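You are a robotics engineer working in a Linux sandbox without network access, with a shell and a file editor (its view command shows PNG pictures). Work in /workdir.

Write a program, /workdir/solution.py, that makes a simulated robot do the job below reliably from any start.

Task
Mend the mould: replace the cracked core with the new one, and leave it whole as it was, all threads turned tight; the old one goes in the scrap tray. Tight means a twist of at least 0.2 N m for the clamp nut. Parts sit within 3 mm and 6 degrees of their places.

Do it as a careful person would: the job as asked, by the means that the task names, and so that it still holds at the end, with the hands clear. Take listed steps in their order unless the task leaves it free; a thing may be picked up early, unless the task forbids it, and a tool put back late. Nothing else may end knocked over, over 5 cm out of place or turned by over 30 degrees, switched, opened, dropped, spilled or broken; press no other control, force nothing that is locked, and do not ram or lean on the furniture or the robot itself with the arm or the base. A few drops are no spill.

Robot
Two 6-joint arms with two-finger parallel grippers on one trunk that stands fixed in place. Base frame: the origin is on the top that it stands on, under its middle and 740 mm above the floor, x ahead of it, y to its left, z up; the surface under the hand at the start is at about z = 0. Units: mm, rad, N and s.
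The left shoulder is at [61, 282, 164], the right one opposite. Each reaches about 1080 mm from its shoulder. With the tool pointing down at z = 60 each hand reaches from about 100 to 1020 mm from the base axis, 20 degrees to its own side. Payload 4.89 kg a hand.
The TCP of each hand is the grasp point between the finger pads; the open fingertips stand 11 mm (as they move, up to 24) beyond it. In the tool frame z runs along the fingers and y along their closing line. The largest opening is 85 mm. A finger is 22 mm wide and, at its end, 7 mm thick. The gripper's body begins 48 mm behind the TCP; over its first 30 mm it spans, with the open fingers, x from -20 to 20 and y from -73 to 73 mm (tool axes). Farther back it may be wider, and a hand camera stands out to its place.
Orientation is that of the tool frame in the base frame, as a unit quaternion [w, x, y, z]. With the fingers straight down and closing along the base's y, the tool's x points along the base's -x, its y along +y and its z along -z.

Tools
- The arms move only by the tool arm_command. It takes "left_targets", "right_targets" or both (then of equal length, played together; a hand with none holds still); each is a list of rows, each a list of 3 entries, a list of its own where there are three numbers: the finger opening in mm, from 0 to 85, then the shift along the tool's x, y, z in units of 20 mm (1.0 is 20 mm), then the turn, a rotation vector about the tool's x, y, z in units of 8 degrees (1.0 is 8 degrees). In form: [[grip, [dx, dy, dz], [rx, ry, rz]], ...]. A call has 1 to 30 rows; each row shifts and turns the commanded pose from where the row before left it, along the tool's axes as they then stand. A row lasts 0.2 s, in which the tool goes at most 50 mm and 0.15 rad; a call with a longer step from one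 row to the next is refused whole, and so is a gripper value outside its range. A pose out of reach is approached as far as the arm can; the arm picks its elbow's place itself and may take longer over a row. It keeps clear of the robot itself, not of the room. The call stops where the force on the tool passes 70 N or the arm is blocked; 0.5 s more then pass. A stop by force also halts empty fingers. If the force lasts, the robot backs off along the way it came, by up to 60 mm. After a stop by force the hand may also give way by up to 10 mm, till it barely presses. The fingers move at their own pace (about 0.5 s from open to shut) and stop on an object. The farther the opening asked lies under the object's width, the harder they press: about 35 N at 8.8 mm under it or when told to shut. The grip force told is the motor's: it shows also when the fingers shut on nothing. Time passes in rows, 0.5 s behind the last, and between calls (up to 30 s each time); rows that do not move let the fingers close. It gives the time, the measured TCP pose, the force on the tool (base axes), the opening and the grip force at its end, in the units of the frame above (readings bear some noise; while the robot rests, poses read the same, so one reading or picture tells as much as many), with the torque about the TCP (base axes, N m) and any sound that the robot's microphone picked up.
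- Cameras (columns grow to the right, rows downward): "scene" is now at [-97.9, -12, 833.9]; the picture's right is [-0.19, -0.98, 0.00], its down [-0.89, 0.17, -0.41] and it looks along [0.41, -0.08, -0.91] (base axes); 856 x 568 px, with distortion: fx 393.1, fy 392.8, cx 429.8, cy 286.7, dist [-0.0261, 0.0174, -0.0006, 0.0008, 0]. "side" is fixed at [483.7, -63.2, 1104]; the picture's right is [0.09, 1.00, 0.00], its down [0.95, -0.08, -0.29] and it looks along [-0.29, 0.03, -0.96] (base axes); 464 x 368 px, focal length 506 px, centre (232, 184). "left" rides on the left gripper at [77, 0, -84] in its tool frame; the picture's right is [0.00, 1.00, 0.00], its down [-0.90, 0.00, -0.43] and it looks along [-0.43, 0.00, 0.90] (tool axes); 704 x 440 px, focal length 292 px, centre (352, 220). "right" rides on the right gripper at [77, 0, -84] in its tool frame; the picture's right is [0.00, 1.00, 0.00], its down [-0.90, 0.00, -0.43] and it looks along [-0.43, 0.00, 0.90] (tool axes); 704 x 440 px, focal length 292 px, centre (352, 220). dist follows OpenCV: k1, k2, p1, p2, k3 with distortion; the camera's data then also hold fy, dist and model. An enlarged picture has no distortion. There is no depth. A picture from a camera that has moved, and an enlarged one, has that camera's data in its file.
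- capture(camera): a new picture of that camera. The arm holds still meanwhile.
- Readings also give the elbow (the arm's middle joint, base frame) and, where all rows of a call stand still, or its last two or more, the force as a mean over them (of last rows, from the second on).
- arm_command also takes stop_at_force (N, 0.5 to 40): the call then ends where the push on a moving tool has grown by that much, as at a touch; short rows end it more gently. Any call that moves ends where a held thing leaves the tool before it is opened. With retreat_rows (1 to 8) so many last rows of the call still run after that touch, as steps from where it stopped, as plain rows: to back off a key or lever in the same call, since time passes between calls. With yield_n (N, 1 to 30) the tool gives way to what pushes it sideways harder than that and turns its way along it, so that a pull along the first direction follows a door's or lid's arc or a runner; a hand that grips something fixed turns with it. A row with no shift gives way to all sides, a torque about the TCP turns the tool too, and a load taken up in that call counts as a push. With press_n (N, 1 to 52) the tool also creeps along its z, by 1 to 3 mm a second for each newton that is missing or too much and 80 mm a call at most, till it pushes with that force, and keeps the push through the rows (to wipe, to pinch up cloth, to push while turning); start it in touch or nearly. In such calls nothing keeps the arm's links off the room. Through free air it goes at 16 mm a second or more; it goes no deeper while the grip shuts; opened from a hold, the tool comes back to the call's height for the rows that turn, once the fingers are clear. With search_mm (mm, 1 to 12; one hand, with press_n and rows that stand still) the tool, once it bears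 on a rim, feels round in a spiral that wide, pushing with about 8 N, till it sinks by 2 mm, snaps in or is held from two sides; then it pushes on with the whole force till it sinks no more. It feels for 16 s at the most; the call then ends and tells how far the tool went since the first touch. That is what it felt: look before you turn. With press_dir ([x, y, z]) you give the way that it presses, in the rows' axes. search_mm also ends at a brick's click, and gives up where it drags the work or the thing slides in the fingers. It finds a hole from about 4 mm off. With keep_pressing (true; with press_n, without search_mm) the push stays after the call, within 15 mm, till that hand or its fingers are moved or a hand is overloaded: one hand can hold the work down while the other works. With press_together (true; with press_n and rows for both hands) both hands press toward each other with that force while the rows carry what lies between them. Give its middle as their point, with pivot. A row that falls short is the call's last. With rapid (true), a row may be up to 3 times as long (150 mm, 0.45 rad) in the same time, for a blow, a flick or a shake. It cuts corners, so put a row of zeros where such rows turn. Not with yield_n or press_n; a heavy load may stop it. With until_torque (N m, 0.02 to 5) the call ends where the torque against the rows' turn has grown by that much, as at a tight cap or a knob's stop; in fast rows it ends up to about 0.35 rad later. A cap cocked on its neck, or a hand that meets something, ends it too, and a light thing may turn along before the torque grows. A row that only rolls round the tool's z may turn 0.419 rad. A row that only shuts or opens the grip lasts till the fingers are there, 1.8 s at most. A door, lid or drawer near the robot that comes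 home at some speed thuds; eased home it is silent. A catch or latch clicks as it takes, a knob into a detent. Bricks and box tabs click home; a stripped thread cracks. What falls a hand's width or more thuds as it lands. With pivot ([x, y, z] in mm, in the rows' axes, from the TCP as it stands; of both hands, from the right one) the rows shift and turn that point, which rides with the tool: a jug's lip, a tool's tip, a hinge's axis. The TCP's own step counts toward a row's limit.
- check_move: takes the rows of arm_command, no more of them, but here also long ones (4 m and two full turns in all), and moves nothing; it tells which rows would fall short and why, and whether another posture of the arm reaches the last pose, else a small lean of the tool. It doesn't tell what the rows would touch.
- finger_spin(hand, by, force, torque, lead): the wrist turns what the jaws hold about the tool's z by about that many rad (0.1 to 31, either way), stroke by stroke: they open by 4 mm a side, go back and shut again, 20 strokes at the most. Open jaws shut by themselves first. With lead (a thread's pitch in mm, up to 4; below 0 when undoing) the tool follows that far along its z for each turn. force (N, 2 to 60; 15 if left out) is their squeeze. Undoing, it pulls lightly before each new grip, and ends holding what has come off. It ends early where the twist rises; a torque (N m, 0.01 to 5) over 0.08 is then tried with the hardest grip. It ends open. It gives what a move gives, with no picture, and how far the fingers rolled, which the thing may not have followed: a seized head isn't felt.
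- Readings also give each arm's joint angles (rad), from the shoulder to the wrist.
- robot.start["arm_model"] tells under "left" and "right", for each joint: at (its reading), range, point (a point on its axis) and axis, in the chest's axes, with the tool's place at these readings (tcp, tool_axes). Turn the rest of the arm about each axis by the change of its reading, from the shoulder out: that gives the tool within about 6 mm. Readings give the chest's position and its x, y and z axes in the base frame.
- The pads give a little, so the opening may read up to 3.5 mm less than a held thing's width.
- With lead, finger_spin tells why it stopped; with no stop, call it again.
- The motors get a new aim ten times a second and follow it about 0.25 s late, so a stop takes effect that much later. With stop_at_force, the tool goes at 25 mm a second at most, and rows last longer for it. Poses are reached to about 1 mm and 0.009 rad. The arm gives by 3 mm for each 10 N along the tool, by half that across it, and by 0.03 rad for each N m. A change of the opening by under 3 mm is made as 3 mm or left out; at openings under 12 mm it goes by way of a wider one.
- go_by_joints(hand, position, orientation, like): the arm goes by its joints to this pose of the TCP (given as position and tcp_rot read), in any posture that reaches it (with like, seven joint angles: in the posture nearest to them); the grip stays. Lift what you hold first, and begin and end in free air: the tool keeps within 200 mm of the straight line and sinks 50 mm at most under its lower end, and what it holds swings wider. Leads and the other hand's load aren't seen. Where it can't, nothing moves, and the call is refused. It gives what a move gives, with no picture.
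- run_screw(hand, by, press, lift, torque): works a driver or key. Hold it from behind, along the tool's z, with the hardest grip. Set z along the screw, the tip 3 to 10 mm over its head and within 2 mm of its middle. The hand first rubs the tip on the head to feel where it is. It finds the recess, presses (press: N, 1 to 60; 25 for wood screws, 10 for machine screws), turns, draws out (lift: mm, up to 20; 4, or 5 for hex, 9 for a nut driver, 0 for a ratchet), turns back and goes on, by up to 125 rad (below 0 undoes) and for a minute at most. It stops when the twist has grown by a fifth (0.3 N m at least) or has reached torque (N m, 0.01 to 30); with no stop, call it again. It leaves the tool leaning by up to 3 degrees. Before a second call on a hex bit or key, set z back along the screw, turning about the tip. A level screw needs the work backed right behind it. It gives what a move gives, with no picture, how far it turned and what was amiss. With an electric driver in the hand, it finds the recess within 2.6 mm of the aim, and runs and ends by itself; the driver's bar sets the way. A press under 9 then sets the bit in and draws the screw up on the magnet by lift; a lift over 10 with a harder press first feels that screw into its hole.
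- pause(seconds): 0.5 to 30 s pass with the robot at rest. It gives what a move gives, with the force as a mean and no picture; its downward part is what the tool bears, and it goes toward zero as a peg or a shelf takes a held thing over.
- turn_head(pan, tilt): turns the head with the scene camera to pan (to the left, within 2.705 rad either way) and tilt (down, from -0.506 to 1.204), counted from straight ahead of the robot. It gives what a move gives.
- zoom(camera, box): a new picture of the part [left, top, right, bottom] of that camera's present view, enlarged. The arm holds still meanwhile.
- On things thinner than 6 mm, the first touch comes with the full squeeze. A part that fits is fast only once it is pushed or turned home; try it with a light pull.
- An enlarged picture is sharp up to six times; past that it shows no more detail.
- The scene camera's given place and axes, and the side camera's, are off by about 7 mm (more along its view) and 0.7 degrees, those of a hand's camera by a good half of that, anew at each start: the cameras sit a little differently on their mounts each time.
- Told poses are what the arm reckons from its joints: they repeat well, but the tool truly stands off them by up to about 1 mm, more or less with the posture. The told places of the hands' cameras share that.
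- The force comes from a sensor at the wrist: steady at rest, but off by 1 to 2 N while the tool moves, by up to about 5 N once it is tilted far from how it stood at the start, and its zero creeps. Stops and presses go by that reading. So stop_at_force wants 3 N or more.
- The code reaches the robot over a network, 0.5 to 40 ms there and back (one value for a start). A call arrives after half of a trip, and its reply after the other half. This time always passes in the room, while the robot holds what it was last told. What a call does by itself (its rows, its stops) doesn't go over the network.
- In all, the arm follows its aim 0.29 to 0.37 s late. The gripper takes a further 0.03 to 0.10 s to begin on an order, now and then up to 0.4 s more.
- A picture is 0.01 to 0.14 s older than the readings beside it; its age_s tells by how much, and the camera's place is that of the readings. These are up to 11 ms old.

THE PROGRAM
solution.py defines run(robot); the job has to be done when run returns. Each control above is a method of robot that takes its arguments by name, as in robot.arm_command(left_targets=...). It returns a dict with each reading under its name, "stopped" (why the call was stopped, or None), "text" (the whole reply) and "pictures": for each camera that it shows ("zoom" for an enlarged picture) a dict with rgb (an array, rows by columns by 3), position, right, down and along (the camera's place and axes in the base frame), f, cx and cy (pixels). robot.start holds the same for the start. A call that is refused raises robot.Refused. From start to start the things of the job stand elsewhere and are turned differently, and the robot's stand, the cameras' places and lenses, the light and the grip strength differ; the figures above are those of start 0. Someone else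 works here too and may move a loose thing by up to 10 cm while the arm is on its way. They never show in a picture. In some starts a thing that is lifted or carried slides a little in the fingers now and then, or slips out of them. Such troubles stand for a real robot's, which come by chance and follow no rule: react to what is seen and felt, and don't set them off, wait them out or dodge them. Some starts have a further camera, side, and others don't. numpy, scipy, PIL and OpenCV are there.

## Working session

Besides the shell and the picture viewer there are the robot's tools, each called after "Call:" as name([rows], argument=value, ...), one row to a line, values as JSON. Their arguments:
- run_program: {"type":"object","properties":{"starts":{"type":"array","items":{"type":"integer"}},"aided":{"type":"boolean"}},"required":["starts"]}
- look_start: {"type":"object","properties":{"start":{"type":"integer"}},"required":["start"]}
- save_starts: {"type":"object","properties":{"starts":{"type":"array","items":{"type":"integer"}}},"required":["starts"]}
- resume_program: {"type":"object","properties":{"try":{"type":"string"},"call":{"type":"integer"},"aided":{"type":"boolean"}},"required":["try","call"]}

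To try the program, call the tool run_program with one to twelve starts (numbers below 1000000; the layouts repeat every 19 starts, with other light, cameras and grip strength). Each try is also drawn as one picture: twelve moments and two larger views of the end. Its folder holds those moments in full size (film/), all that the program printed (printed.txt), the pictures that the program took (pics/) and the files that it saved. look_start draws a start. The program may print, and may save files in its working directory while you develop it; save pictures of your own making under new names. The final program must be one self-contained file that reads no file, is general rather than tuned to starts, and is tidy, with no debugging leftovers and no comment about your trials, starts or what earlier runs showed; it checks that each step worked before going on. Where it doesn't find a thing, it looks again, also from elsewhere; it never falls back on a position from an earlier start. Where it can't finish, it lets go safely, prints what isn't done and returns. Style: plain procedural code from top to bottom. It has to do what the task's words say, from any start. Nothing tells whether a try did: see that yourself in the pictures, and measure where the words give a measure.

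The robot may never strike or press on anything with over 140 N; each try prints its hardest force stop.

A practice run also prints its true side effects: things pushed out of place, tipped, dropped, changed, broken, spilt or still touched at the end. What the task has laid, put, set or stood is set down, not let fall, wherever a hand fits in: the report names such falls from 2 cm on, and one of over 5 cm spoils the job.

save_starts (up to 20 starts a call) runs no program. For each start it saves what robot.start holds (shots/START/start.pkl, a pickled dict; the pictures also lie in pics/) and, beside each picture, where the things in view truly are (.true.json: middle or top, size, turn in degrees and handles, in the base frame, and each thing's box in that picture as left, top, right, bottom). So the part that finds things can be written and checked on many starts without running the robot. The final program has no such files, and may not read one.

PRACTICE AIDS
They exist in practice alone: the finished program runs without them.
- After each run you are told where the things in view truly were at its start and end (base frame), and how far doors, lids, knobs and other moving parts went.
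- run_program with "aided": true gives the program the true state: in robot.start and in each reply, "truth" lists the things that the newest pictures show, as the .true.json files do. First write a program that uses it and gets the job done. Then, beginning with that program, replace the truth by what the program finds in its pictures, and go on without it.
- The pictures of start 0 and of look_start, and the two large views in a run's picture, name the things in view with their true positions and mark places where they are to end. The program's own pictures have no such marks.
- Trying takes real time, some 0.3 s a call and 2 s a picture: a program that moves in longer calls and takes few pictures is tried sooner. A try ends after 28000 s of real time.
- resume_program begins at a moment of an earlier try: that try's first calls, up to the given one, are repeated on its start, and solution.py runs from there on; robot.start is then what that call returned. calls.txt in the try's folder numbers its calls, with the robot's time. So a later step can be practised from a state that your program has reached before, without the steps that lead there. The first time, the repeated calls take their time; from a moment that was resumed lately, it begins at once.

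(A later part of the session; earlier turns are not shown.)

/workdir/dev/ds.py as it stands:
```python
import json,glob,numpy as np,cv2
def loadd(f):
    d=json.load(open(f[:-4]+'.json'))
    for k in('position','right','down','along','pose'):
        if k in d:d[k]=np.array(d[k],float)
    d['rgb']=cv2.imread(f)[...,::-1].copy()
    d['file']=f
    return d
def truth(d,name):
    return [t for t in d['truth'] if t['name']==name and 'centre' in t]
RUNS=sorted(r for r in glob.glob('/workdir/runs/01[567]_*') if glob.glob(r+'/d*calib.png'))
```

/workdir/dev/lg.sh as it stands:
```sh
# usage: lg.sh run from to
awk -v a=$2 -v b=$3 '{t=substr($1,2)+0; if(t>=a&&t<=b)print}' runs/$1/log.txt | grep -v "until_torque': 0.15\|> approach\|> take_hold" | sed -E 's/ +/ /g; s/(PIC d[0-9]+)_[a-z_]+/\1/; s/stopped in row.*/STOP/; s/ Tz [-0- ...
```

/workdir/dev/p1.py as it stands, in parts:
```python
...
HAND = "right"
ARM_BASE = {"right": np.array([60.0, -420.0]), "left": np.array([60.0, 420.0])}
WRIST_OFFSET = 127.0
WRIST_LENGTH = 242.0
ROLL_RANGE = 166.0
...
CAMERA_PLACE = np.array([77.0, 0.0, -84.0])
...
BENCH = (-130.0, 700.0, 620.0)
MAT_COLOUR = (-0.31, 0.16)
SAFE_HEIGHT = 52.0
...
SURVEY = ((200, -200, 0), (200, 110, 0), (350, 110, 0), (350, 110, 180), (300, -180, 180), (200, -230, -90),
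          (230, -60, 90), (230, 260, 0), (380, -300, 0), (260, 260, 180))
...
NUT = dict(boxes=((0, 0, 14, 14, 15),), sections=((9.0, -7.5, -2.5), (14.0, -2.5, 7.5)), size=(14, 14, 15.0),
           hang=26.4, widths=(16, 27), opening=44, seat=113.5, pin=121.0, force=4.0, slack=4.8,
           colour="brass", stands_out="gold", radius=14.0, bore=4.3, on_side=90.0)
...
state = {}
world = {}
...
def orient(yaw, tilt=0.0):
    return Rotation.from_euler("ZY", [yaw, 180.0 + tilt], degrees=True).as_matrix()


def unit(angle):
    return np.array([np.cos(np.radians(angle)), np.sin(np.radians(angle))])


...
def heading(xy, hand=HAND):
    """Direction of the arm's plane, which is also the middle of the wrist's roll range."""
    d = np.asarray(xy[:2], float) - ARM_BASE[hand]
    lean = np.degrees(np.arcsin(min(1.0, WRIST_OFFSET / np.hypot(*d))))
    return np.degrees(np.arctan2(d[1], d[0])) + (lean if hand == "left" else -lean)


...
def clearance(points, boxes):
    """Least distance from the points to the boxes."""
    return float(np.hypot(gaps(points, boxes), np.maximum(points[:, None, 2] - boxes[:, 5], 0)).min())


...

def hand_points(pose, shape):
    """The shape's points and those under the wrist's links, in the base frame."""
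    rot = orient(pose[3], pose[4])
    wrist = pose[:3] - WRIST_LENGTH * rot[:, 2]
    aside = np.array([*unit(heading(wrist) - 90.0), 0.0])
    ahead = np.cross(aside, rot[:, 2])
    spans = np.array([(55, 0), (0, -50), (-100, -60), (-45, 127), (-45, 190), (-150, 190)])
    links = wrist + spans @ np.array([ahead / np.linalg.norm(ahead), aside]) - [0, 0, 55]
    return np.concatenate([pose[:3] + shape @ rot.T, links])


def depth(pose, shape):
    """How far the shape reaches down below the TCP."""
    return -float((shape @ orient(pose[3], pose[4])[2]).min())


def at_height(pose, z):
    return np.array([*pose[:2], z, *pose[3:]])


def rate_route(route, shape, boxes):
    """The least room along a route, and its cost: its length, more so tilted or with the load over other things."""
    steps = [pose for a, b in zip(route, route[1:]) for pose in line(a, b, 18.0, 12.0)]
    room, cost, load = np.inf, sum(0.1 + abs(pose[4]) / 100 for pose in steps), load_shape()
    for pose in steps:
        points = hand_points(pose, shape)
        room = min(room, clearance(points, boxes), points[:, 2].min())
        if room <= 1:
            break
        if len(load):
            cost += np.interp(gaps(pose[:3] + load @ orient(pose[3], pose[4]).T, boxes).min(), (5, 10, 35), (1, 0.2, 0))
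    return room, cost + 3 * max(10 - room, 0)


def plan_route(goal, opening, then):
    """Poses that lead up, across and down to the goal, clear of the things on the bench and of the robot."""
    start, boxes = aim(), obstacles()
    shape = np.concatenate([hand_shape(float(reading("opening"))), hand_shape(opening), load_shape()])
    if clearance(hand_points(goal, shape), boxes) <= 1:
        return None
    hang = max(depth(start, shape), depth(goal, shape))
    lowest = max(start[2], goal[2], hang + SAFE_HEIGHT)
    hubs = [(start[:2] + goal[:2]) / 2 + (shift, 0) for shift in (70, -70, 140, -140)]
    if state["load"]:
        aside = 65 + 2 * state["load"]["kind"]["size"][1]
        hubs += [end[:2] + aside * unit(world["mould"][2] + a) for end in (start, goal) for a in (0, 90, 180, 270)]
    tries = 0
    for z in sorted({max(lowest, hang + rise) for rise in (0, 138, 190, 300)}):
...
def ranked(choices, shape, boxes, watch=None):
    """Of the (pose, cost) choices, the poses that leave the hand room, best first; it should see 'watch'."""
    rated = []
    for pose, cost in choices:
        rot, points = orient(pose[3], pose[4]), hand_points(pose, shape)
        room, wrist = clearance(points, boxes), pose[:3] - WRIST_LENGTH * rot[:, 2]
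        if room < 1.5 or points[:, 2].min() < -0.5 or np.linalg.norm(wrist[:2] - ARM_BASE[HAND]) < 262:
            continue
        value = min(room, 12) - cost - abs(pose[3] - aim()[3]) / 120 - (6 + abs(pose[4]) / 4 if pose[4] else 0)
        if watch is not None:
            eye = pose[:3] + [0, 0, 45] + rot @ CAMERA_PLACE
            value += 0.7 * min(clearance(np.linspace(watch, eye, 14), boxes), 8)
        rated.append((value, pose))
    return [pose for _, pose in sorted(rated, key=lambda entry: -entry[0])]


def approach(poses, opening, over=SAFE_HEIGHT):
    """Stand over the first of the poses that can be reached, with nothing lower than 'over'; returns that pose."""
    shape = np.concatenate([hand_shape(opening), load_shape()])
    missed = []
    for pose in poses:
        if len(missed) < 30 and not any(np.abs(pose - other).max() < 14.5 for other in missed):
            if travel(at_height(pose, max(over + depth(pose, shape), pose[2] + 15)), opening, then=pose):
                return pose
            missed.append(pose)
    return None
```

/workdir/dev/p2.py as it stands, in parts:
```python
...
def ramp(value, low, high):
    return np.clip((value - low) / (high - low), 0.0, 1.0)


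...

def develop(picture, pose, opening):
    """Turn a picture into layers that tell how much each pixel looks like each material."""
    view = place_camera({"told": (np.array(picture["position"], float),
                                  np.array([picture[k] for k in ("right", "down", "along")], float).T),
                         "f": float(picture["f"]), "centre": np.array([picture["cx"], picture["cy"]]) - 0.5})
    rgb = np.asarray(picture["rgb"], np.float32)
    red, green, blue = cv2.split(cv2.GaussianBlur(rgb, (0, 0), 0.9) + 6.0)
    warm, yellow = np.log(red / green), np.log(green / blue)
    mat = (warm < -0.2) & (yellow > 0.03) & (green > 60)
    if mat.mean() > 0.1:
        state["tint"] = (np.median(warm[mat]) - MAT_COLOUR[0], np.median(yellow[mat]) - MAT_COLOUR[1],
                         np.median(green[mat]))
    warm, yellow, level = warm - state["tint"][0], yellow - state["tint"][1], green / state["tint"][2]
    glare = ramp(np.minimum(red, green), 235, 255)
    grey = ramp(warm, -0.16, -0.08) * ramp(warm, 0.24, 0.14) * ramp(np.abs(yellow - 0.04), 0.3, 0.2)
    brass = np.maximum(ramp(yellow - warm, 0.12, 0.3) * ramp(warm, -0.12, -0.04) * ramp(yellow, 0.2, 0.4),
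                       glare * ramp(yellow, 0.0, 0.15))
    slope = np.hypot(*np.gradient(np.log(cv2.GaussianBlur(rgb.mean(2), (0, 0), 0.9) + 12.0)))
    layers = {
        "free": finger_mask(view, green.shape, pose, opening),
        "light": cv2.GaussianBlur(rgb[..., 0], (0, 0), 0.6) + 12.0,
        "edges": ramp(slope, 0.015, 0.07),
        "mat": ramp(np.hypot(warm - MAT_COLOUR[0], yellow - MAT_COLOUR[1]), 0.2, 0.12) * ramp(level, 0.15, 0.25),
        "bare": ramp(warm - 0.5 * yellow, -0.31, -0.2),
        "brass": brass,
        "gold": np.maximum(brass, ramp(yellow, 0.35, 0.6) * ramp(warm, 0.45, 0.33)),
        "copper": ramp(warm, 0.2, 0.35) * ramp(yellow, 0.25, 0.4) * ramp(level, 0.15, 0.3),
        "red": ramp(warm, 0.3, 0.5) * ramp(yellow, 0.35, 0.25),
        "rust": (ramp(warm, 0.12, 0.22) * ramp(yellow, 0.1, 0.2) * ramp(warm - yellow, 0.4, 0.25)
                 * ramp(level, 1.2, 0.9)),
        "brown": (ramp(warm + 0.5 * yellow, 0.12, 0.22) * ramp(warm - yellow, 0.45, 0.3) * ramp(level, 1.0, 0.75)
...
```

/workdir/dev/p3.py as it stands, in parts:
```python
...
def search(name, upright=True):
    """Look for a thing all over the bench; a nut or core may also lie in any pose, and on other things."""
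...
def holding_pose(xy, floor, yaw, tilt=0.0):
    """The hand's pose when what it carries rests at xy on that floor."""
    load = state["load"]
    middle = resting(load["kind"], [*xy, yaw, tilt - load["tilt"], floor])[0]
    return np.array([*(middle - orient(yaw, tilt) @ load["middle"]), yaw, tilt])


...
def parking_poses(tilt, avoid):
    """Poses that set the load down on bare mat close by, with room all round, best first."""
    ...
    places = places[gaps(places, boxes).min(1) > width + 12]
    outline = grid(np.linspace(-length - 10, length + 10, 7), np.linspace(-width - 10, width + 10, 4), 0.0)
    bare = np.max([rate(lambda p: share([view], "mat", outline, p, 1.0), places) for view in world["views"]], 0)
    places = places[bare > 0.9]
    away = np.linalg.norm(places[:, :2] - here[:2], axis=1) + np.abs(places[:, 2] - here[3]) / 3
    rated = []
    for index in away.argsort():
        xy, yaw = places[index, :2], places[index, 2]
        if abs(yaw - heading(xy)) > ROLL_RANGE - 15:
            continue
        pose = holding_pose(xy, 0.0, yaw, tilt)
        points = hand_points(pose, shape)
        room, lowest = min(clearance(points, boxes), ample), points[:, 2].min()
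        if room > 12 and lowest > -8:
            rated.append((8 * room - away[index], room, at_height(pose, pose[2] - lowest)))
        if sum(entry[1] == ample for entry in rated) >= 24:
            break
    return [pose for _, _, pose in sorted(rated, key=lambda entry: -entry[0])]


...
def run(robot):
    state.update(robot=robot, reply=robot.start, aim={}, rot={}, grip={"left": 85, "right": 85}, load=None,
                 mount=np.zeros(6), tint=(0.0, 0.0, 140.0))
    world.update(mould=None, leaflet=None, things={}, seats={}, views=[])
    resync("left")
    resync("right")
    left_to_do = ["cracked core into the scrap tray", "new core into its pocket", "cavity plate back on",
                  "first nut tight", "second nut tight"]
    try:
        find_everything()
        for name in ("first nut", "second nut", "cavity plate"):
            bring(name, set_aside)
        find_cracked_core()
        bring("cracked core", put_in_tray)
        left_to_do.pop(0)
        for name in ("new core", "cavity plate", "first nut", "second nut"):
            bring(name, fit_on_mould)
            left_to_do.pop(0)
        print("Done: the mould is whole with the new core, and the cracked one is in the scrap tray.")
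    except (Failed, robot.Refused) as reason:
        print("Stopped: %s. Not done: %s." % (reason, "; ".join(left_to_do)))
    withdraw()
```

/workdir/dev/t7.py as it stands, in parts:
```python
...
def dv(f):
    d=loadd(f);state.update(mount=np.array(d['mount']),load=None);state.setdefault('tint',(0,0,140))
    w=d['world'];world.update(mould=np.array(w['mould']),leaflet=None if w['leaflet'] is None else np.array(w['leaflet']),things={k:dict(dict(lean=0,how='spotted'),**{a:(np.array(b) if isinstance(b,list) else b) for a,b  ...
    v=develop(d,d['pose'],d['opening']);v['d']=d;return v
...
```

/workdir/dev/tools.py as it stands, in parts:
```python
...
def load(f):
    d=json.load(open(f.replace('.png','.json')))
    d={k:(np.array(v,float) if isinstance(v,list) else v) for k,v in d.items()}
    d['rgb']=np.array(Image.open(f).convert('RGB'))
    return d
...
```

View /tmp/three.png

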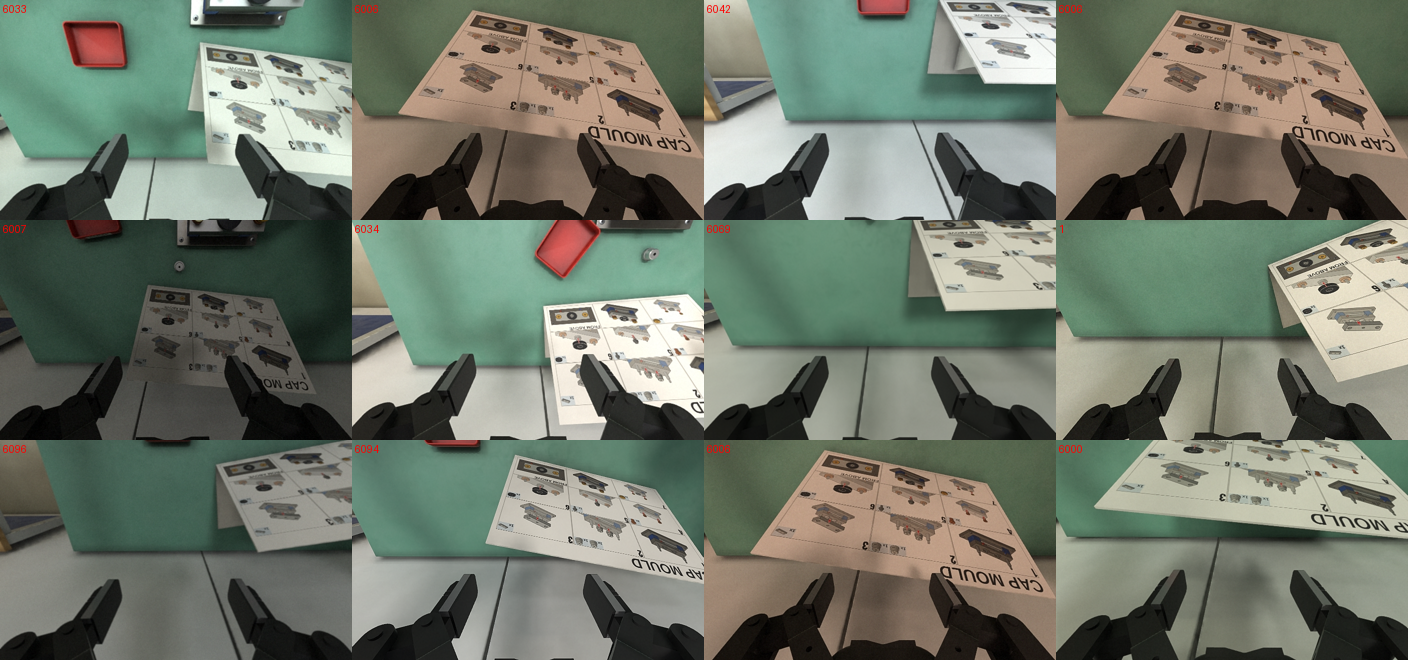

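```bash
cd /workdir/dev; python3 - <<'E'
def sub(s,a,b):
    assert s.count(a)==1,a
    return s.replace(a,b)
p=open('p1.py').read()
p=sub(p,'MAT_COLOUR = (-0.31, 0.16)','MAT_COLOUR = np.array([97.0, 134.0, 113.0], np.float32)')
open('p1.py','w').write(p)
p=open('p2.py').read()
a=p.index('    rgb = np.asarray(picture["rgb"], np.float32)');b=p.index('    grey = ramp(')
p=p[:a]+'''    raw = np.asarray(picture["rgb"], np.float32)
    glare = ramp(cv2.GaussianBlur(raw, (0, 0), 0.9)[..., :2].min(2), 229, 249)
    rgb = balanced(raw)
    red, green, blue = cv2.split(cv2.GaussianBlur(rgb, (0, 0), 0.9) + 6.0)
    warm, yellow, level = np.log(red / green), np.log(green / blue), green / 140.0
'''+p[b:]
p=sub(p,'np.hypot(warm - MAT_COLOUR[0], yellow - MAT_COLOUR[1])','np.hypot(warm + 0.31, yellow - 0.16)')
p=sub(p,'''def develop(picture''','''def balanced(raw):
    """The picture with its brightness and colour cast evened out, going by the green mat where it is in view."""
    smooth = cv2.GaussianBlur(raw, (0, 0), 2.0)
    red, green, blue = cv2.split(smooth + 3.0)
    mat = (green * green > 1.28 * red * blue) & (green > 0.95 * red) & (green > 0.35 * np.percentile(green, 75))
    if mat.mean() > 0.1:
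        state["gain"] = MAT_COLOUR / np.median(smooth[mat], 0)
    return raw * state["gain"]


def develop(picture''')
open('p2.py','w').write(p)
p=open('p3.py').read()
p=sub(p,'tint=(0.0, 0.0, 140.0)','gain=1.0')
open('p3.py','w').write(p)
p=open('t7.py').read()
p=p.replace("state.setdefault('tint',(0,0,140))","state.setdefault('gain',1.0)")
open('t7.py','w').write(p)
E
cat > t11.py <<'E'
from t7 import *
from PIL import Image,ImageDraw
R=[]
for f in glob.glob('/workdir/shots/*/pics/000_[rl]*t.png'):
    state['gain']=np.zeros(3);balanced(cv2.imread(f)[...,::-1].astype(np.float32));R.append((f,state['gain']))
G=np.array([g for _,g in R]);ok=G[:,0]>0;print(len(G),ok.sum())
np.set_printoptions(precision=2)
R=[r for r,o in zip(R,ok) if o];G=G[ok]
for n,v in (('gain',G[:,1]),('r/g',G[:,0]/G[:,1]),('b/g',G[:,2]/G[:,1])):
    o=v.argsort();print(n,np.percentile(v,[0,1,10,50,90,99,100]),[R[i][0][15:19]+R[i][0][-8:-7] for i in [*o[:4],*o[-6:]]])
W=Image.new('RGB',(352*4,220*2))
fs=[f'/workdir/shots/{k}/pics/000_right.png' for k in (6006,6007,6096,6033,6034,6057)]+sorted(glob.glob('/workdir/runs/027_start4004/d*.png'))[1:4:2]
for i,f in enumerate(fs):
    state['gain']=1.0;im=Image.fromarray(balanced(cv2.imread(f)[...,::-1].astype(np.float32)).clip(0,255).astype(np.uint8)).resize((352,220));W.paste(im,((i%4)*352,(i//4)*220))
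W.save('/tmp/three.png')
E
python3 t11.py; sh build.sh
```

```text
238 238
gain [0.81 0.85 0.95 1.11 1.32 1.62 2.29] ['6034i', '6098i', '6022i', '9/pii', '6001l', '6059l', '6096l', '6002l', '6028l', '6007i']
r/g [0.85 0.91 0.99 1.02 1.05 1.08 1.12] ['6006i', '6087l', '6057i', '6090i', '6013l', '6058l', '6033i', '6035l', '6002l', '3/pil']
b/g [0.94 0.94 0.97 1.   1.04 1.08 1.1 ] ['6042i', '12/pl', '3/pil', '6027i', '6057i', '6090i', '6073l', '6059l', '6006i', '6087l']
1436 ../solution.py
```

View /tmp/three.png

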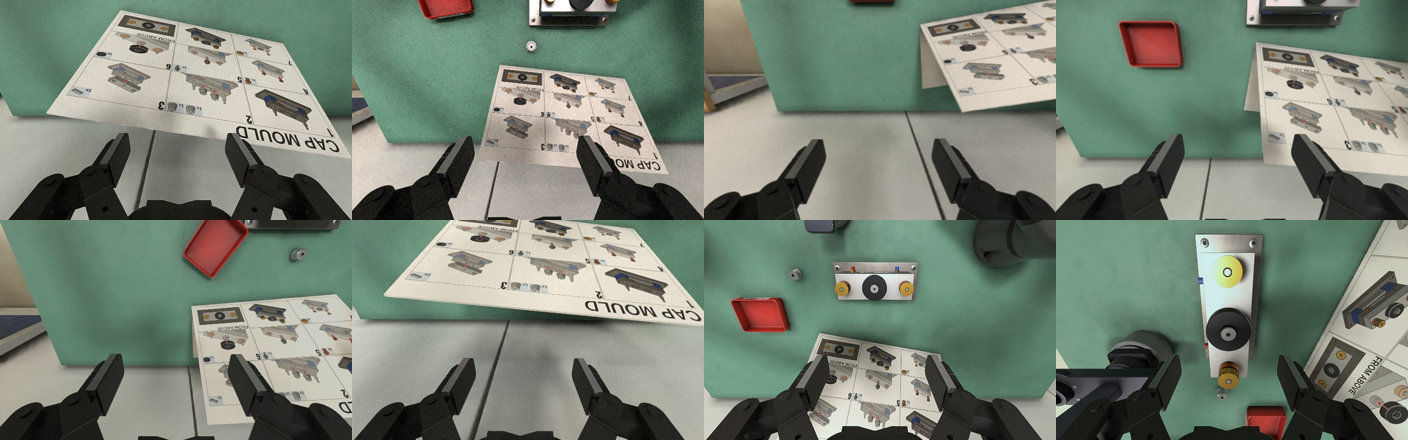

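Call:
run_program(starts=[4004,6006,6007,6096,6033,6034,6030,6057])

```text
start 4004: the program ran to its end; ended at 608 s after 281 calls; force stops 0; side effects: none; picture: runs/033_start4004/film.png
truly, at the start (base frame, mm): new core middle [157.0, -116.0, 13.0], turned 86.0 degrees; cavity plate middle [175.0, 100.0, 83.0], turned -90.0 degrees; sprue bush middle [175.0, 100.0, 94.0], turned -90.0 degrees; locating ring middle [175.0, 100.0, 104.0], turned -90.0 degrees; guide bush middle [175.0, 168.0, 89.0], turned -90.0 degrees; guide bush middle [175.0, 32.0, 89.0], turned -90.0 degrees; clamp nut middle [175.0, 168.0, 114.0], turned -90.0 degrees; clamp nut middle [175.0, 32.0, 114.0], turned -90.0 degrees; scrap tray top [270.0, -240.0, 4.0], turned -90.0 degrees; leaflet middle [473.0, 101.0, 133.0], turned -101.0 degrees
truly, at the end (base frame, mm): new core middle [175.0, 74.0, 73.0], turned 86.0 degrees; cavity plate middle [175.0, 100.0, 83.0], turned -90.0 degrees; sprue bush middle [175.0, 100.0, 94.0], turned -90.0 degrees; locating ring middle [175.0, 100.0, 104.0], turned -90.0 degrees; guide bush middle [175.0, 168.0, 89.0], turned -90.0 degrees; guide bush middle [175.0, 32.0, 89.0], turned -90.0 degrees; clamp nut middle [175.0, 168.0, 113.0], turned -102.0 degrees; clamp nut middle [175.0, 32.0, 113.0], turned 164.0 degrees; cracked core middle [270.0, -241.0, 17.0], turned -90.0 degrees; scrap tray top [270.0, -240.0, 4.0], turned -90.0 degrees; leaflet middle [473.0, 101.0, 133.0], turned -101.0 degrees
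Done: the mould is whole with the new core, and the cracked one is in the scrap tray.
t 608 calls 281 cpu 23

start 6006: the program ran to its end; ended at 604 s after 284 calls; force stops 0; side effects: none; picture: runs/033_start6006/film.png
truly, at the start (base frame, mm): new core middle [300.0, -24.0, 13.0], turned 33.0 degrees; cavity plate middle [225.0, 100.0, 83.0], turned -90.0 degrees; sprue bush middle [225.0, 100.0, 94.0], turned -90.0 degrees; locating ring middle [225.0, 100.0, 104.0], turned -90.0 degrees; guide bush middle [225.0, 168.0, 89.0], turned -90.0 degrees; guide bush middle [225.0, 32.0, 89.0], turned -90.0 degrees; clamp nut middle [225.0, 168.0, 114.0], turned -90.0 degrees; clamp nut middle [225.0, 32.0, 114.0], turned -90.0 degrees; scrap tray top [198.0, -191.0, 4.0], turned -94.0 degrees; leaflet middle [541.0, -5.0, 133.0], turned -100.0 degrees
truly, at the end (base frame, mm): new core middle [225.0, 74.0, 73.0], turned 4.0 degrees; cavity plate middle [225.0, 99.0, 83.0], turned -90.0 degrees; sprue bush middle [224.0, 99.0, 94.0], turned -90.0 degrees; locating ring middle [225.0, 99.0, 104.0], turned -90.0 degrees; guide bush middle [225.0, 168.0, 89.0], turned -90.0 degrees; guide bush middle [225.0, 32.0, 89.0], turned -90.0 degrees; clamp nut middle [225.0, 168.0, 113.0], turned -100.0 degrees; clamp nut middle [225.0, 32.0, 113.0], turned -53.0 degrees; cracked core middle [197.0, -189.0, 17.0], turned -93.0 degrees; scrap tray top [198.0, -191.0, 4.0], turned -94.0 degrees; leaflet middle [541.0, -5.0, 133.0], turned -100.0 degrees; scrap tray middle [198.0, -191.0, 16.0], turned -94.0 degrees
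Done: the mould is whole with the new core, and the cracked one is in the scrap tray.
t 604 calls 284 cpu 24

start 6007: the program ran to its end; ended at 620 s after 294 calls; force stops 0; side effects: none; picture: runs/033_start6007/film.png
truly, at the start (base frame, mm): new core middle [330.0, 45.0, 13.0], turned -173.0 degrees; cavity plate middle [225.0, 150.0, 83.0], turned -90.0 degrees; sprue bush middle [225.0, 150.0, 94.0], turned -90.0 degrees; locating ring middle [225.0, 150.0, 104.0], turned -90.0 degrees; guide bush middle [225.0, 218.0, 89.0], turned -90.0 degrees; guide bush middle [225.0, 82.0, 89.0], turned -90.0 degrees; clamp nut middle [225.0, 218.0, 114.0], turned -90.0 degrees; clamp nut middle [225.0, 82.0, 114.0], turned -90.0 degrees; scrap tray top [202.0, -184.0, 4.0], turned 99.0 degrees; leaflet middle [503.0, 143.0, 133.0], turned -96.0 degrees
truly, at the end (base frame, mm): new core middle [225.0, 124.0, 73.0], turned 172.0 degrees; cavity plate middle [225.0, 150.0, 83.0], turned -90.0 degrees; sprue bush middle [225.0, 150.0, 94.0], turned -90.0 degrees; locating ring middle [225.0, 150.0, 104.0], turned -90.0 degrees; guide bush middle [225.0, 218.0, 89.0], turned -90.0 degrees; guide bush middle [225.0, 82.0, 89.0], turned -90.0 degrees; clamp nut middle [225.0, 218.0, 113.0], turned -101.0 degrees; clamp nut middle [225.0, 82.0, 113.0], turned 132.0 degrees; cracked core middle [200.0, -184.0, 17.0], turned -82.0 degrees; scrap tray top [202.0, -184.0, 4.0], turned 99.0 degrees; leaflet middle [503.0, 143.0, 133.0], turned -96.0 degrees
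Done: the mould is whole with the new core, and the cracked one is in the scrap tray.
t 620 calls 294 cpu 24

start 6096: the program ran to its end; ended at 615 s after 286 calls; force stops 0; side effects: none; picture: runs/033_start6096/film.png
truly, at the start (base frame, mm): new core middle [291.0, 88.0, 13.0], turned 149.0 degrees; cavity plate middle [225.0, 50.0, 83.0], turned -90.0 degrees; sprue bush middle [225.0, 50.0, 94.0], turned -90.0 degrees; locating ring middle [225.0, 50.0, 104.0], turned -90.0 degrees; guide bush middle [225.0, 118.0, 89.0], turned -90.0 degrees; guide bush middle [225.0, -18.0, 89.0], turned -90.0 degrees; clamp nut middle [225.0, 118.0, 114.0], turned -90.0 degrees; clamp nut middle [225.0, -18.0, 114.0], turned -90.0 degrees; scrap tray top [320.0, -290.0, 4.0], turned -90.0 degrees; leaflet middle [487.0, 68.0, 133.0], turned -81.0 degrees
truly, at the end (base frame, mm): new core middle [225.0, 24.0, 73.0], turned 59.0 degrees; cavity plate middle [225.0, 49.0, 83.0], turned -90.0 degrees; sprue bush middle [225.0, 49.0, 94.0], turned -90.0 degrees; locating ring middle [225.0, 49.0, 104.0], turned -90.0 degrees; guide bush middle [225.0, 118.0, 89.0], turned -90.0 degrees; guide bush middle [225.0, -18.0, 89.0], turned -90.0 degrees; clamp nut middle [225.0, 118.0, 113.0], turned -101.0 degrees; clamp nut middle [225.0, -18.0, 113.0], turned 134.0 degrees; cracked core middle [323.0, -290.0, 17.0], turned -88.0 degrees; scrap tray top [320.0, -290.0, 4.0], turned -90.0 degrees; leaflet middle [487.0, 68.0, 133.0], turned -81.0 degrees
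Done: the mould is whole with the new core, and the cracked one is in the scrap tray.
t 614 calls 286 cpu 21

start 6033: the program ran to its end; ended at 695 s after 353 calls; force stops 0; side effects: none; picture: runs/033_start6033/film.png
truly, at the start (base frame, mm): new core middle [173.0, 45.0, 13.0], turned 154.0 degrees; cavity plate middle [225.0, 200.0, 83.0], turned -90.0 degrees; sprue bush middle [225.0, 200.0, 94.0], turned -90.0 degrees; locating ring middle [225.0, 200.0, 104.0], turned -90.0 degrees; guide bush middle [225.0, 268.0, 89.0], turned -90.0 degrees; guide bush middle [225.0, 132.0, 89.0], turned -90.0 degrees; clamp nut middle [225.0, 268.0, 114.0], turned -90.0 degrees; clamp nut middle [225.0, 132.0, 114.0], turned -90.0 degrees; scrap tray top [320.0, -140.0, 4.0], turned -90.0 degrees; leaflet middle [433.0, 312.0, 133.0], turned -97.0 degrees; scrap tray middle [320.0, -140.0, 16.0], turned -90.0 degrees
truly, at the end (base frame, mm): new core middle [225.0, 174.0, 73.0], turned 149.0 degrees; cavity plate middle [225.0, 200.0, 83.0], turned -90.0 degrees; sprue bush middle [225.0, 200.0, 94.0], turned -90.0 degrees; locating ring middle [225.0, 200.0, 104.0], turned -90.0 degrees; guide bush middle [225.0, 268.0, 89.0], turned -90.0 degrees; guide bush middle [225.0, 132.0, 89.0], turned -86.0 degrees; clamp nut middle [225.0, 268.0, 113.0], turned 80.0 degrees; clamp nut middle [225.0, 132.0, 113.0], turned 12.0 degrees; cracked core middle [319.0, -140.0, 17.0], turned -90.0 degrees; scrap tray top [320.0, -140.0, 4.0], turned -90.0 degrees; leaflet middle [433.0, 312.0, 133.0], turned -97.0 degrees
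SLIP second nut 235.7 [225.6 268.  158.7 231.8   0.2]
SLIP second nut 562.1 [340.   21.9 152.8   0.7   0. ]
Done: the mould is whole with the new core, and the cracked one is in the scrap tray.
t 695 calls 353 cpu 27

start 6034: the program ran to its end; ended at 642 s after 309 calls; force stops 0; side effects: none; picture: runs/033_start6034/film.png
truly, at the start (base frame, mm): new core middle [429.0, 90.0, 13.0], turned -27.0 degrees; cavity plate middle [325.0, 50.0, 83.0], turned -90.0 degrees; sprue bush middle [325.0, 50.0, 94.0], turned -90.0 degrees; locating ring middle [325.0, 50.0, 104.0], turned -90.0 degrees; guide bush middle [325.0, 118.0, 89.0], turned -90.0 degrees; guide bush middle [325.0, -18.0, 89.0], turned -90.0 degrees; clamp nut middle [325.0, 118.0, 114.0], turned -90.0 degrees; clamp nut middle [325.0, -18.0, 114.0], turned -90.0 degrees; scrap tray top [406.0, -130.0, 4.0], turned -36.0 degrees; leaflet middle [645.0, 42.0, 133.0], turned -85.0 degrees; scrap tray middle [406.0, -130.0, 16.0], turned -36.0 degrees
truly, at the end (base frame, mm): new core middle [325.0, 24.0, 73.0], turned -73.0 degrees; cavity plate middle [325.0, 50.0, 83.0], turned -90.0 degrees; sprue bush middle [325.0, 50.0, 94.0], turned -92.0 degrees; locating ring middle [325.0, 50.0, 104.0], turned -90.0 degrees; guide bush middle [325.0, 118.0, 89.0], turned -94.0 degrees; guide bush middle [325.0, -18.0, 89.0], turned -86.0 degrees; clamp nut middle [325.0, 118.0, 113.0], turned -101.0 degrees; clamp nut middle [325.0, -18.0, 113.0], turned -127.0 degrees; cracked core middle [405.0, -130.0, 17.0], turned -97.0 degrees; scrap tray top [406.0, -130.0, 4.0], turned -36.0 degrees; scrap tray middle [406.0, -130.0, 16.0], turned -36.0 degrees; leaflet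 middle [645.0, 42.0, 133.0], turned -85.0 degrees
SLIP cavity plate 368.6 [180.   61.2 140.6  89.4  -0.2]
Done: the mould is whole with the new core, and the cracked one is in the scrap tray.
t 642 calls 309 cpu 26

start 6030: the program ran to its end; ended at 630 s after 294 calls; force stops 0; side effects: none; picture: runs/033_start6030/film.png
truly, at the start (base frame, mm): new core middle [192.0, -5.0, 13.0], turned 42.0 degrees; cavity plate middle [175.0, 150.0, 83.0], turned -90.0 degrees; sprue bush middle [175.0, 150.0, 94.0], turned -90.0 degrees; locating ring middle [175.0, 150.0, 104.0], turned -90.0 degrees; guide bush middle [175.0, 218.0, 89.0], turned -90.0 degrees; guide bush middle [175.0, 82.0, 89.0], turned -90.0 degrees; clamp nut middle [175.0, 218.0, 114.0], turned -90.0 degrees; clamp nut middle [175.0, 82.0, 114.0], turned -90.0 degrees; scrap tray top [270.0, -190.0, 4.0], turned -90.0 degrees; scrap tray middle [270.0, -190.0, 16.0], turned -90.0 degrees
truly, at the end (base frame, mm): new core middle [175.0, 124.0, 73.0], turned 42.0 degrees; cavity plate middle [175.0, 149.0, 83.0], turned -90.0 degrees; sprue bush middle [175.0, 150.0, 94.0], turned -89.0 degrees; locating ring middle [176.0, 149.0, 104.0], turned -90.0 degrees; guide bush middle [175.0, 218.0, 89.0], turned -93.0 degrees; guide bush middle [175.0, 82.0, 89.0], turned -91.0 degrees; clamp nut middle [175.0, 218.0, 113.0], turned 33.0 degrees; clamp nut middle [175.0, 82.0, 113.0], turned -134.0 degrees; cracked core middle [271.0, -190.0, 17.0], turned -90.0 degrees; scrap tray top [270.0, -190.0, 4.0], turned -90.0 degrees; leaflet middle [353.0, 105.0, 133.0], turned -90.0 degrees
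Done: the mould is whole with the new core, and the cracked one is in the scrap tray.
t 630 calls 294 cpu 23

start 6057: the program ran to its end; ended at 427 s after 494 calls; force stops 0; side effects: none; picture: runs/033_start6057/film.png
truly, at the start (base frame, mm): new core middle [122.0, 13.0, 13.0], turned -61.0 degrees; cavity plate middle [175.0, 150.0, 83.0], turned -90.0 degrees; sprue bush middle [175.0, 150.0, 94.0], turned -90.0 degrees; locating ring middle [175.0, 150.0, 104.0], turned -90.0 degrees; guide bush middle [175.0, 218.0, 89.0], turned -90.0 degrees; guide bush middle [175.0, 82.0, 89.0], turned -90.0 degrees; clamp nut middle [175.0, 218.0, 114.0], turned -90.0 degrees; clamp nut middle [175.0, 82.0, 114.0], turned -90.0 degrees; scrap tray top [270.0, -190.0, 4.0], turned -90.0 degrees; leaflet middle [481.0, 34.0, 133.0], turned -95.0 degrees
truly, at the end (base frame, mm): new core middle [122.0, 13.0, 13.0], turned -61.0 degrees; cavity plate middle [175.0, 150.0, 83.0], turned -90.0 degrees; sprue bush middle [175.0, 150.0, 94.0], turned -90.0 degrees; locating ring middle [175.0, 150.0, 104.0], turned -90.0 degrees; guide bush middle [175.0, 218.0, 89.0], turned -90.0 degrees; guide bush middle [175.0, 82.0, 89.0], turned -90.0 degrees; clamp nut middle [223.0, 293.0, 13.0], turned -45.0 degrees; clamp nut middle [241.0, -19.0, 8.0], turned -42.0 degrees; scrap tray top [270.0, -190.0, 4.0], turned -90.0 degrees; leaflet middle [481.0, 34.0, 133.0], turned -95.0 degrees
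SLIP second nut 243.7 [255.1 313.5 160.8 211.6  -0.3]
Stopped: there is no free place for the second nut. Not done: cracked core into the scrap tray; new core into its pocket; cavity plate back on; first nut tight; second nut tight.
t 427 calls 494 cpu 159
```

```bash
cd /workdir; sh dev/lg.sh 033_start6057 236 1000 230 | grep -v "PIC\|hints" | awk '/chk/{c++; if(c>14)next} /NONE/{n++; if(n>34)next} {print}' | cut -c1-210 | head -85
```

```text
[237.6 c107] cmd {'stop_at_force': 4.0} m [174.7 217.7 144.3 234.3 0.1] F [-0.6, -0.3, -1.1] o 26.8 
[238.6 c108] < take_hold (True, (array([ 0.1, -0. , 18.2]), np.float64(0.0)), 26.8, 43.7)
[240.4 c109] cmd {'stop_at_force': 30.0} m [174.5 217.7 160.5 234.3 0.1] F [-0.6, -0.5, -1.6] o 26.8 
[240.4 c109] < take_from_mould True
[240.4 c109] > set_aside
[240.4 c109] parking_poses 323 1.4s
[240.4 c110] plan_route [[175, 218, 161, 235, 0], [260, 320, 161, 210, 0], [260, 320, 78, 210, 0]] 0.4s
[243.7 c111] cmd {} m [255.1 313.5 160.8 211.6 -0.3] F [-0.5, -0.5, -0.7] o 0.0 STOP
[243.7 c111] ! approach Dropped 
[243.7 c111] ! set_aside Dropped 
[246.4 c113] > locate second nut
[246.4 c113] > search second nut
[249.1 c117] > examine second nut
[252.0 c120] plan_route ('NONE', array([235.5, 271. , 95. , 120. , 0. ])) 0.0s
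[255.6 c123] plan_route ('NONE', array([213., 284., 95., 0., 0.])) 0.0s
[261.5 c126] fit_pose (2.19, array([228.2, 286.5, 45. , 90. , 0. ])) 2.6s
[261.5 c126] < examine True
[261.5 c126] > pick_up second nut
[261.5 c126] > take_from_bench second nut
[274.7 c129] < approach [235.8 294. 28.3 225. -30. ]
[277.7 c130] cmd {'stop_at_force': 6.0} m [236.2 293.9 28. 224.6 -29.9] F [-1.6, -2.4, -0.7] o 43.9 
[278.9 c131] < take_hold (True, (array([-2.4, -0. , 17.8]), np.float64(60.0)), 27.1, 43.3)
[278.9 c131] < take_from_bench True
[278.9 c131] > set_aside
[278.9 c131] parking_poses 236 2.6s
[278.9 c132] chk right hand would fall short: row 6, 7, 8 (row 6: joint 3 at its end (1 is at the shoulder); short by 2.0 mm and 0.559 rad; no clea
[278.9 c133] chk right hand would fall short: row 2, 5, 6, 7 (row 2: joint 3 at its end (1 is at the shoulder); short by 5.0 mm and 0.0 rad; no cle
[278.9 c134] chk right hand would fall short: row 2, 3, 4, 5, 6, 7, 8 (row 2: joint 3 at its end (1 is at the shoulder); short by 92.0 mm and 0.0 r
[278.9 c135] chk right hand would fall short: row 4, 5, 6 (row 4: joint 3 at its end (1 is at the shoulder); short by 20.0 mm and 0.698 rad; no cle
[278.9 c136] chk right hand would fall short: row 6, 7, 8 (row 6: joint 3 at its end (1 is at the shoulder); short by 2.0 mm and 0.646 rad; no clea
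[278.9 c137] chk right hand would fall short: row 2, 3, 5, 6, 7 (row 2: joint 3 at its end (1 is at the shoulder); short by 34.0 mm and 0.0 rad; no
[278.9 c137] plan_route ('NONE', array([300. , 334.2, 72.6, 90. , 60. ])) 3.5s
[278.9 c138] chk right hand would fall short: row 6, 7, 8 (row 6: joint 3 at its end (1 is at the shoulder); short by 1.0 mm and 0.541 rad; no clea
[278.9 c139] chk right hand would fall short: row 5, 6, 7 (row 5: joint 3 at its end (1 is at the shoulder); short by 1.0 mm and 0.942 rad; no clea
[278.9 c140] chk right hand would fall short: row 2, 3, 4, 5, 6, 7, 8 (row 2: joint 3 at its end (1 is at the shoulder); short by 79.0 mm and 0.0 r
[278.9 c141] chk right hand would fall short: row 5, 6, 7, 8 (row 5: joint 3 at its end (1 is at the shoulder); short by 1.0 mm and 0.332 rad; no c
[278.9 c142] chk right hand would fall short: row 6, 7, 8 (row 6: joint 3 at its end (1 is at the shoulder); short by 2.0 mm and 0.628 rad; no clea
[278.9 c143] chk right hand would fall short: row 4, 5, 6 (row 4: joint 3 at its end (1 is at the shoulder); short by 17.0 mm and 0.995 rad; no cle
[278.9 c143] plan_route ('NONE', array([267.1, 332.3, 72.6, 60. , 60. ])) 3.6s
[278.9 c144] chk right hand would fall short: row 6, 7, 8 (row 6: joint 3 at its end (1 is at the shoulder); short by 1.0 mm and 0.541 rad; no clea
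[278.9 c145] chk right hand would fall short: row 2, 3, 4, 5, 6, 7, 8 (row 2: joint 3 at its end (1 is at the shoulder); short by 84.0 mm and 0.0 r
[278.9 c149] plan_route ('NONE', array([280. , 334.2, 72.6, 90. , 60. ])) 3.3s
[278.9 c155] plan_route ('NONE', array([287.1, 332.3, 72.6, 60. , 60. ])) 3.7s
[278.9 c161] plan_route ('NONE', array([320. , 334.2, 72.6, 90. , 60. ])) 3.1s
[278.9 c167] plan_route ('NONE', array([307.1, 332.3, 72.6, 60. , 60. ])) 3.5s
[278.9 c173] plan_route ('NONE', array([327.1, 332.3, 72.6, 60. , 60. ])) 3.6s
[278.9 c179] plan_route ('NONE', array([340. , 334.2, 72.6, 90. , 60. ])) 2.7s
[278.9 c185] plan_route ('NONE', array([347.1, 332.3, 72.6, 60. , 60. ])) 2.9s
[278.9 c191] plan_route ('NONE', array([360. , 334.2, 72.6, 90. , 60. ])) 2.0s
[278.9 c197] plan_route ('NONE', array([372.9, 332.3, 72.6, 120. , 60. ])) 1.8s
[278.9 c203] plan_route ('NONE', array([247.1, 332.3, 72.6, 60. , 60. ])) 2.9s
[278.9 c209] plan_route ('NONE', array([380. , 334.2, 72.6, 90. , 60. ])) 2.2s
[278.9 c215] plan_route ('NONE', array([347.1, 312.3, 72.6, 60. , 60. ])) 2.5s
[278.9 c221] plan_route ('NONE', array([367.1, 332.3, 72.6, 60. , 60. ])) 2.8s
[278.9 c227] plan_route ('NONE', array([300. , 314.2, 72.6, 90. , 60. ])) 2.4s
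[278.9 c233] plan_route ('NONE', array([340. , 314.2, 72.6, 90. , 60. ])) 2.5s
[278.9 c239] plan_route ('NONE', array([320. , 314.2, 72.6, 90. , 60. ])) 2.5s
[278.9 c245] plan_route ('NONE', array([260. , 334.2, 72.6, 90. , 60. ])) 2.2s
[278.9 c251] plan_route ('NONE', array([327.1, 312.3, 72.6, 60. , 60. ])) 2.9s
[278.9 c257] plan_route ('NONE', array([280. , 314.2, 72.6, 90. , 60. ])) 2.1s
[278.9 c263] plan_route ('NONE', array([400. , 334.2, 72.6, 90. , 60. ])) 1.9s
[278.9 c269] plan_route ('NONE', array([392.9, 332.3, 72.6, 120. , 60. ])) 1.5s
[278.9 c275] plan_route ('NONE', array([267.1, 312.3, 72.6, 60. , 60. ])) 1.9s
[278.9 c281] plan_route ('NONE', array([420. , 334.2, 72.6, 90. , 60. ])) 1.4s
[278.9 c287] plan_route ('NONE', array([352.9, 332.3, 72.6, 120. , 60. ])) 1.8s
[278.9 c293] plan_route ('NONE', array([307.1, 312.3, 72.6, 60. , 60. ])) 2.7s
[278.9 c299] plan_route ('NONE', array([440. , 334.2, 72.6, 90. , 60. ])) 2.1s
[278.9 c305] plan_route ('NONE', array([360. , 314.2, 72.6, 90. , 60. ])) 2.7s
[278.9 c311] plan_route ('NONE', array([287.1, 312.3, 72.6, 60. , 60. ])) 3.8s
[278.9 c311] ! set_aside Failed there is no free place for the second nut
[278.9 c311] ! bring Failed there is no free place for the second nut
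[278.9 c311] > withdraw
[278.9 c311] > set_aside
[278.9 c311] parking_poses 236 2.7s
[278.9 c317] plan_route ('NONE', array([300. , 334.2, 72.6, 90. , 60. ])) 3.2s
[278.9 c323] plan_route ('NONE', array([267.1, 332.3, 72.6, 60. , 60. ])) 2.8s
[278.9 c491] ! set_aside Failed there is no free place for the second nut
[423.0 c492] cmd {'stop_at_force': 4.0} m [236.4 293.8 27.6 224.9 -29.8] F [-1, -2.6, -0.4] o 27.1 STOP
```

```bash
cd /workdir; grep chk runs/033_start6057/log.txt | sed -E 's/.*\(row [0-9]+: ([^;]*);.*/\1/' | sort | uniq -c | sort -rn | head; python3 - <<'E'
import pickle,numpy as np
s=pickle.load(open('/workdir/shots/6057/start.pkl','rb'))
m=s['arm_model']['right']
for k,v in m.items():print(k,v)
E
grep -n "def \|ik" dev/*.py | grep -i "ik\|kin" | head; ls dev
```

```text
    360 joint 3 at its end (1 is at the shoulder)
at [0.47421, 0.33632, 0.0, 1.16693, 1.5036, 1.57167, 0.47386]
range [[-2.96706, 2.96706], [-1.65806, 1.95477], [0.0, 0.0], [0.03491, 2.86234], [-1.15192, 4.76475], [-2.96706, 2.96706], [-3.05433, 3.05433]]
point [[60.0, -420.0, 0.0], [-3.0, -297.2, 0.0], [-3.0, -297.2, 0.0], [181.6, -349.7, 401.2], [529.5, -171.1, 427.7], [471.5, -58.1, 427.7], [560.6, -12.5, 327.7]]
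axis [[0.0, 0.0, 1.0], [-0.4567, 0.8896, 0.0], [0.0, 0.0, 0.0], [-0.4567, 0.8896, 0.0], [0.4567, -0.8896, 0.0], [-0.8896, -0.4567, -0.0003], [0.0007, -0.0007, -1.0]]
slides [False, False, False, False, False, False, False]
tcp [560.7, -12.6, 185.6]
tool_axes [[-1.0, -0.0004, -0.0007], [-0.0004, 1.0, -0.0007], [0.0007, -0.0007, -1.0]]
dev/a1.py:45:def put(name,kind,hang,opening,yaws):
dev/a1.py:52:def pick(name,kind,z,opening,hang):
dev/a2.py:45:def put(name,kind,hang,opening,yaws):
dev/a2.py:52:def pick(name,kind,z,opening,hang):
dev/fit.py:17:def resting(kind, pose):
dev/fit.py:24:def likeness(views, kind, pose):
dev/fit.py:59:def fit_fallen(views,kind,xy,floors):
dev/fit.py:60:    def score(pose):return likeness(views,kind,pose)
dev/p1.py:148:def grips(kind):
dev/p2.py:21:    rays = np.concatenate([flat, np.ones_like(flat[..., :1])], -1) @ view["axes"].T
a1.py
a2.py
build.sh
ds.py
e1.py
e2.py
e3.py
e4.py
e5.py
e6.py
e7.py
e8.py
fallen.py
fit.py
hooks.py
lg.sh
lib0.py
mont.py
moved.py
p1.py
p2.py
p3.py
t1.py
t10.py
t11.py
t2.py
t3.py
t4.py
t5.py
t6.py
t7.py
t8.py
t9.py
tint.py
tint2.py
tools.py
v1
x1.py
x2.py
```

```bash
cd /workdir/dev; python3 - <<'E'
def sub(s,a,b):
    assert s.count(a)==1,a
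    return s.replace(a,b)
p=open('p1.py').read()
p=sub(p,'WRIST_OFFSET = 127.0\n','SHOULDER_HEIGHT = 164.0\nARM_LENGTH = 815.0\nWRIST_OFFSET = 127.0\n')
a=p.index('def hand_points(pose, shape):');b=p.index('def depth(pose, shape):')
p=p[:a]+'''def wrist_points(pose, spans):
    """Places on the wrist's links, given ahead of and aside from the wrist's middle."""
    along = orient(pose[3], pose[4])[:, 2]
    wrist = pose[:3] - WRIST_LENGTH * along
    aside = np.array([*unit(heading(wrist) - 90.0), 0.0])
    ahead = np.cross(aside, along)
    return wrist + np.array(spans) @ np.array([ahead / np.linalg.norm(ahead), aside])


def within_reach(pose, rise=0.0):
    """Whether the arm is long enough for this pose, raised by so much."""
    forearm_end = wrist_points(pose, (-100, WRIST_OFFSET)) + [0, 0, rise]
    return np.linalg.norm(forearm_end - [*ARM_BASE[HAND], SHOULDER_HEIGHT]) < ARM_LENGTH


def hand_points(pose, shape):
    """The shape's points and those under the wrist's links, in the base frame."""
    links = wrist_points(pose, [(55, 0), (0, -50), (-100, -60), (-45, 127), (-45, 190), (-150, 190)]) - [0, 0, 55]
    return np.concatenate([pose[:3] + shape @ orient(pose[3], pose[4]).T, links])


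'''+p[b:]
p=sub(p,'''        room = min(room, clearance(points, boxes), points[:, 2].min())
''','''        room = min(room, clearance(points, boxes), points[:, 2].min()) if within_reach(pose) else 0.0
''')
p=sub(p,'''    if clearance(hand_points(goal, shape), boxes) <= 1:
''','''    if clearance(hand_points(goal, shape), boxes) <= 1 or not within_reach(goal):
''')
p=sub(p,'''        rot, points = orient(pose[3], pose[4]), hand_points(pose, shape)
        room, wrist = clearance(points, boxes), pose[:3] - WRIST_LENGTH * rot[:, 2]
        if room < 1.5 or points[:, 2].min() < -0.5 or np.linalg.norm(wrist[:2] - ARM_BASE[HAND]) < 262:
            continue
''','''        points = hand_points(pose, shape)
        room, cramped = clearance(points, boxes), np.linalg.norm(wrist_points(pose, (0, 0))[:2] - ARM_BASE[HAND]) < 262
        if room < 1.5 or points[:, 2].min() < -0.5 or cramped or not within_reach(pose, 70):
            continue
''')
p=sub(p,'eye = pose[:3] + [0, 0, 45] + rot @ CAMERA_PLACE','eye = pose[:3] + [0, 0, 45] + orient(pose[3], pose[4]) @ CAMERA_PLACE')
p=sub(p,'''        if len(missed) < 30 and not any(np.abs(pose - other).max() < 14.5 for other in missed):
''','''        if len(missed) < 30 and not any(np.linalg.norm(pose[:2] - other[:2]) < 15 * len(missed)
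                                        and np.abs(pose[3:] - other[3:]).max() < 14.5 for other in missed):
''')
open('p1.py','w').write(p)
p=open('p3.py').read()
p=sub(p,'''        if abs(yaw - heading(xy)) > ROLL_RANGE - 15:
            continue
        pose = holding_pose(xy, 0.0, yaw, tilt)
''','''        pose = holding_pose(xy, 0.0, yaw, tilt)
        if abs(yaw - heading(xy)) > ROLL_RANGE - 15 or not within_reach(pose, 200):
            continue
''')
open('p3.py','w').write(p)
E
cat > t12.py <<'E'
from t7 import *
import re,glob
def L(p):
    p=np.array(p,float);return round(np.linalg.norm(wrist_points(p,(-100,127))-[60,-420,164]))
# poses that the arm really took, and ones it could not
M=[]
for f in glob.glob('/workdir/runs/0[23][0-9]_*/log.txt'):
    for l in open(f):
        m=re.search(r' m \[([^\]]*)\]',l)
        if m and 'cmd' in l:
            p=[float(x) for x in m.group(1).split()]
            if len(p)==5 and p[2]<400:M.append((L(p),p))
print(sorted(M)[-4:])
print([L(p) for p in ([300,334.2,72.6,90,60],[267,332,72.6,60,60],[440,334,72.6,90,60],[245.6,352,28,225,-30],[245.6,352,170,225,-30],[245.6,352,220,225,-30])])
print([L([x,y,340,w,0]) for x,y,w in SURVEY], L([325,268,250,0,0]), L([440,330,230,0,0]))
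for r,st,load in (('033_start6057',[235.8,294,28.3,225,-30],([-2.4,0,17.8],60.)),('022_start18',[245.6,352.1,27.6,225,-30.],([2.4,0,22.4],150.))):
    fs=sorted(glob.glob(f'/workdir/runs/{r}/d*.png'));world['views']=[dv(f) for f in fs[:7]];v=dv(fs[-1]);world['things'].pop('second nut',None)
    state['aim']={'right':np.array(st,float)};state['load']=dict(name='second nut',kind=NUT,middle=np.array(load[0]),tilt=load[1],turn=0,upright=False)
    state['reply']={'right_opening':27};reachable=lambda poses:len(poses)
    t=time.time();P=parking_poses(60,[]);print(r,len(P),time.time()-t)
    for p in P[:3]:
        t=time.time();R=plan_route(at_height(p,75),27,p);print(p,R and [q.round().tolist() for q in R],round(time.time()-t,1))
E
python3 t12.py
```

```text
[(753, [236.2, 293.9, 28.0, 224.6, -29.9]), (753, [236.4, 293.8, 27.6, 224.9, -29.8]), (807, [246.0, 352.2, 28.2, 223.8, -29.0]), (807, [246.2, 352.1, 28.3, 223.8, -29.0])]
[939, 933, 980, 812, 845, 862]
[437, 602, 645, 645, 470, 430, 502, 723, 471, 729] 707 793
033_start6057 128 1.5837690830230713Traceback (most recent call last):
  File "<string>", line 220, in reachable
KeyError: 'robot'

During handling of the above exception, another exception occurred:

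Traceback (most recent call last):
  File "/workdir/dev/t12.py", line 22, in <module>
    t=time.time();R=plan_route(at_height(p,75),27,p);print(p,R and [q.round().tolist() for q in R],round(time.time()-t,1))
                    ~~~~~~~~~~^^^^^^^^^^^^^^^^^^^^^^
  File "<string>", line 392, in plan_route
  File "<string>", line 221, in reachable
KeyError: 'robot'
```

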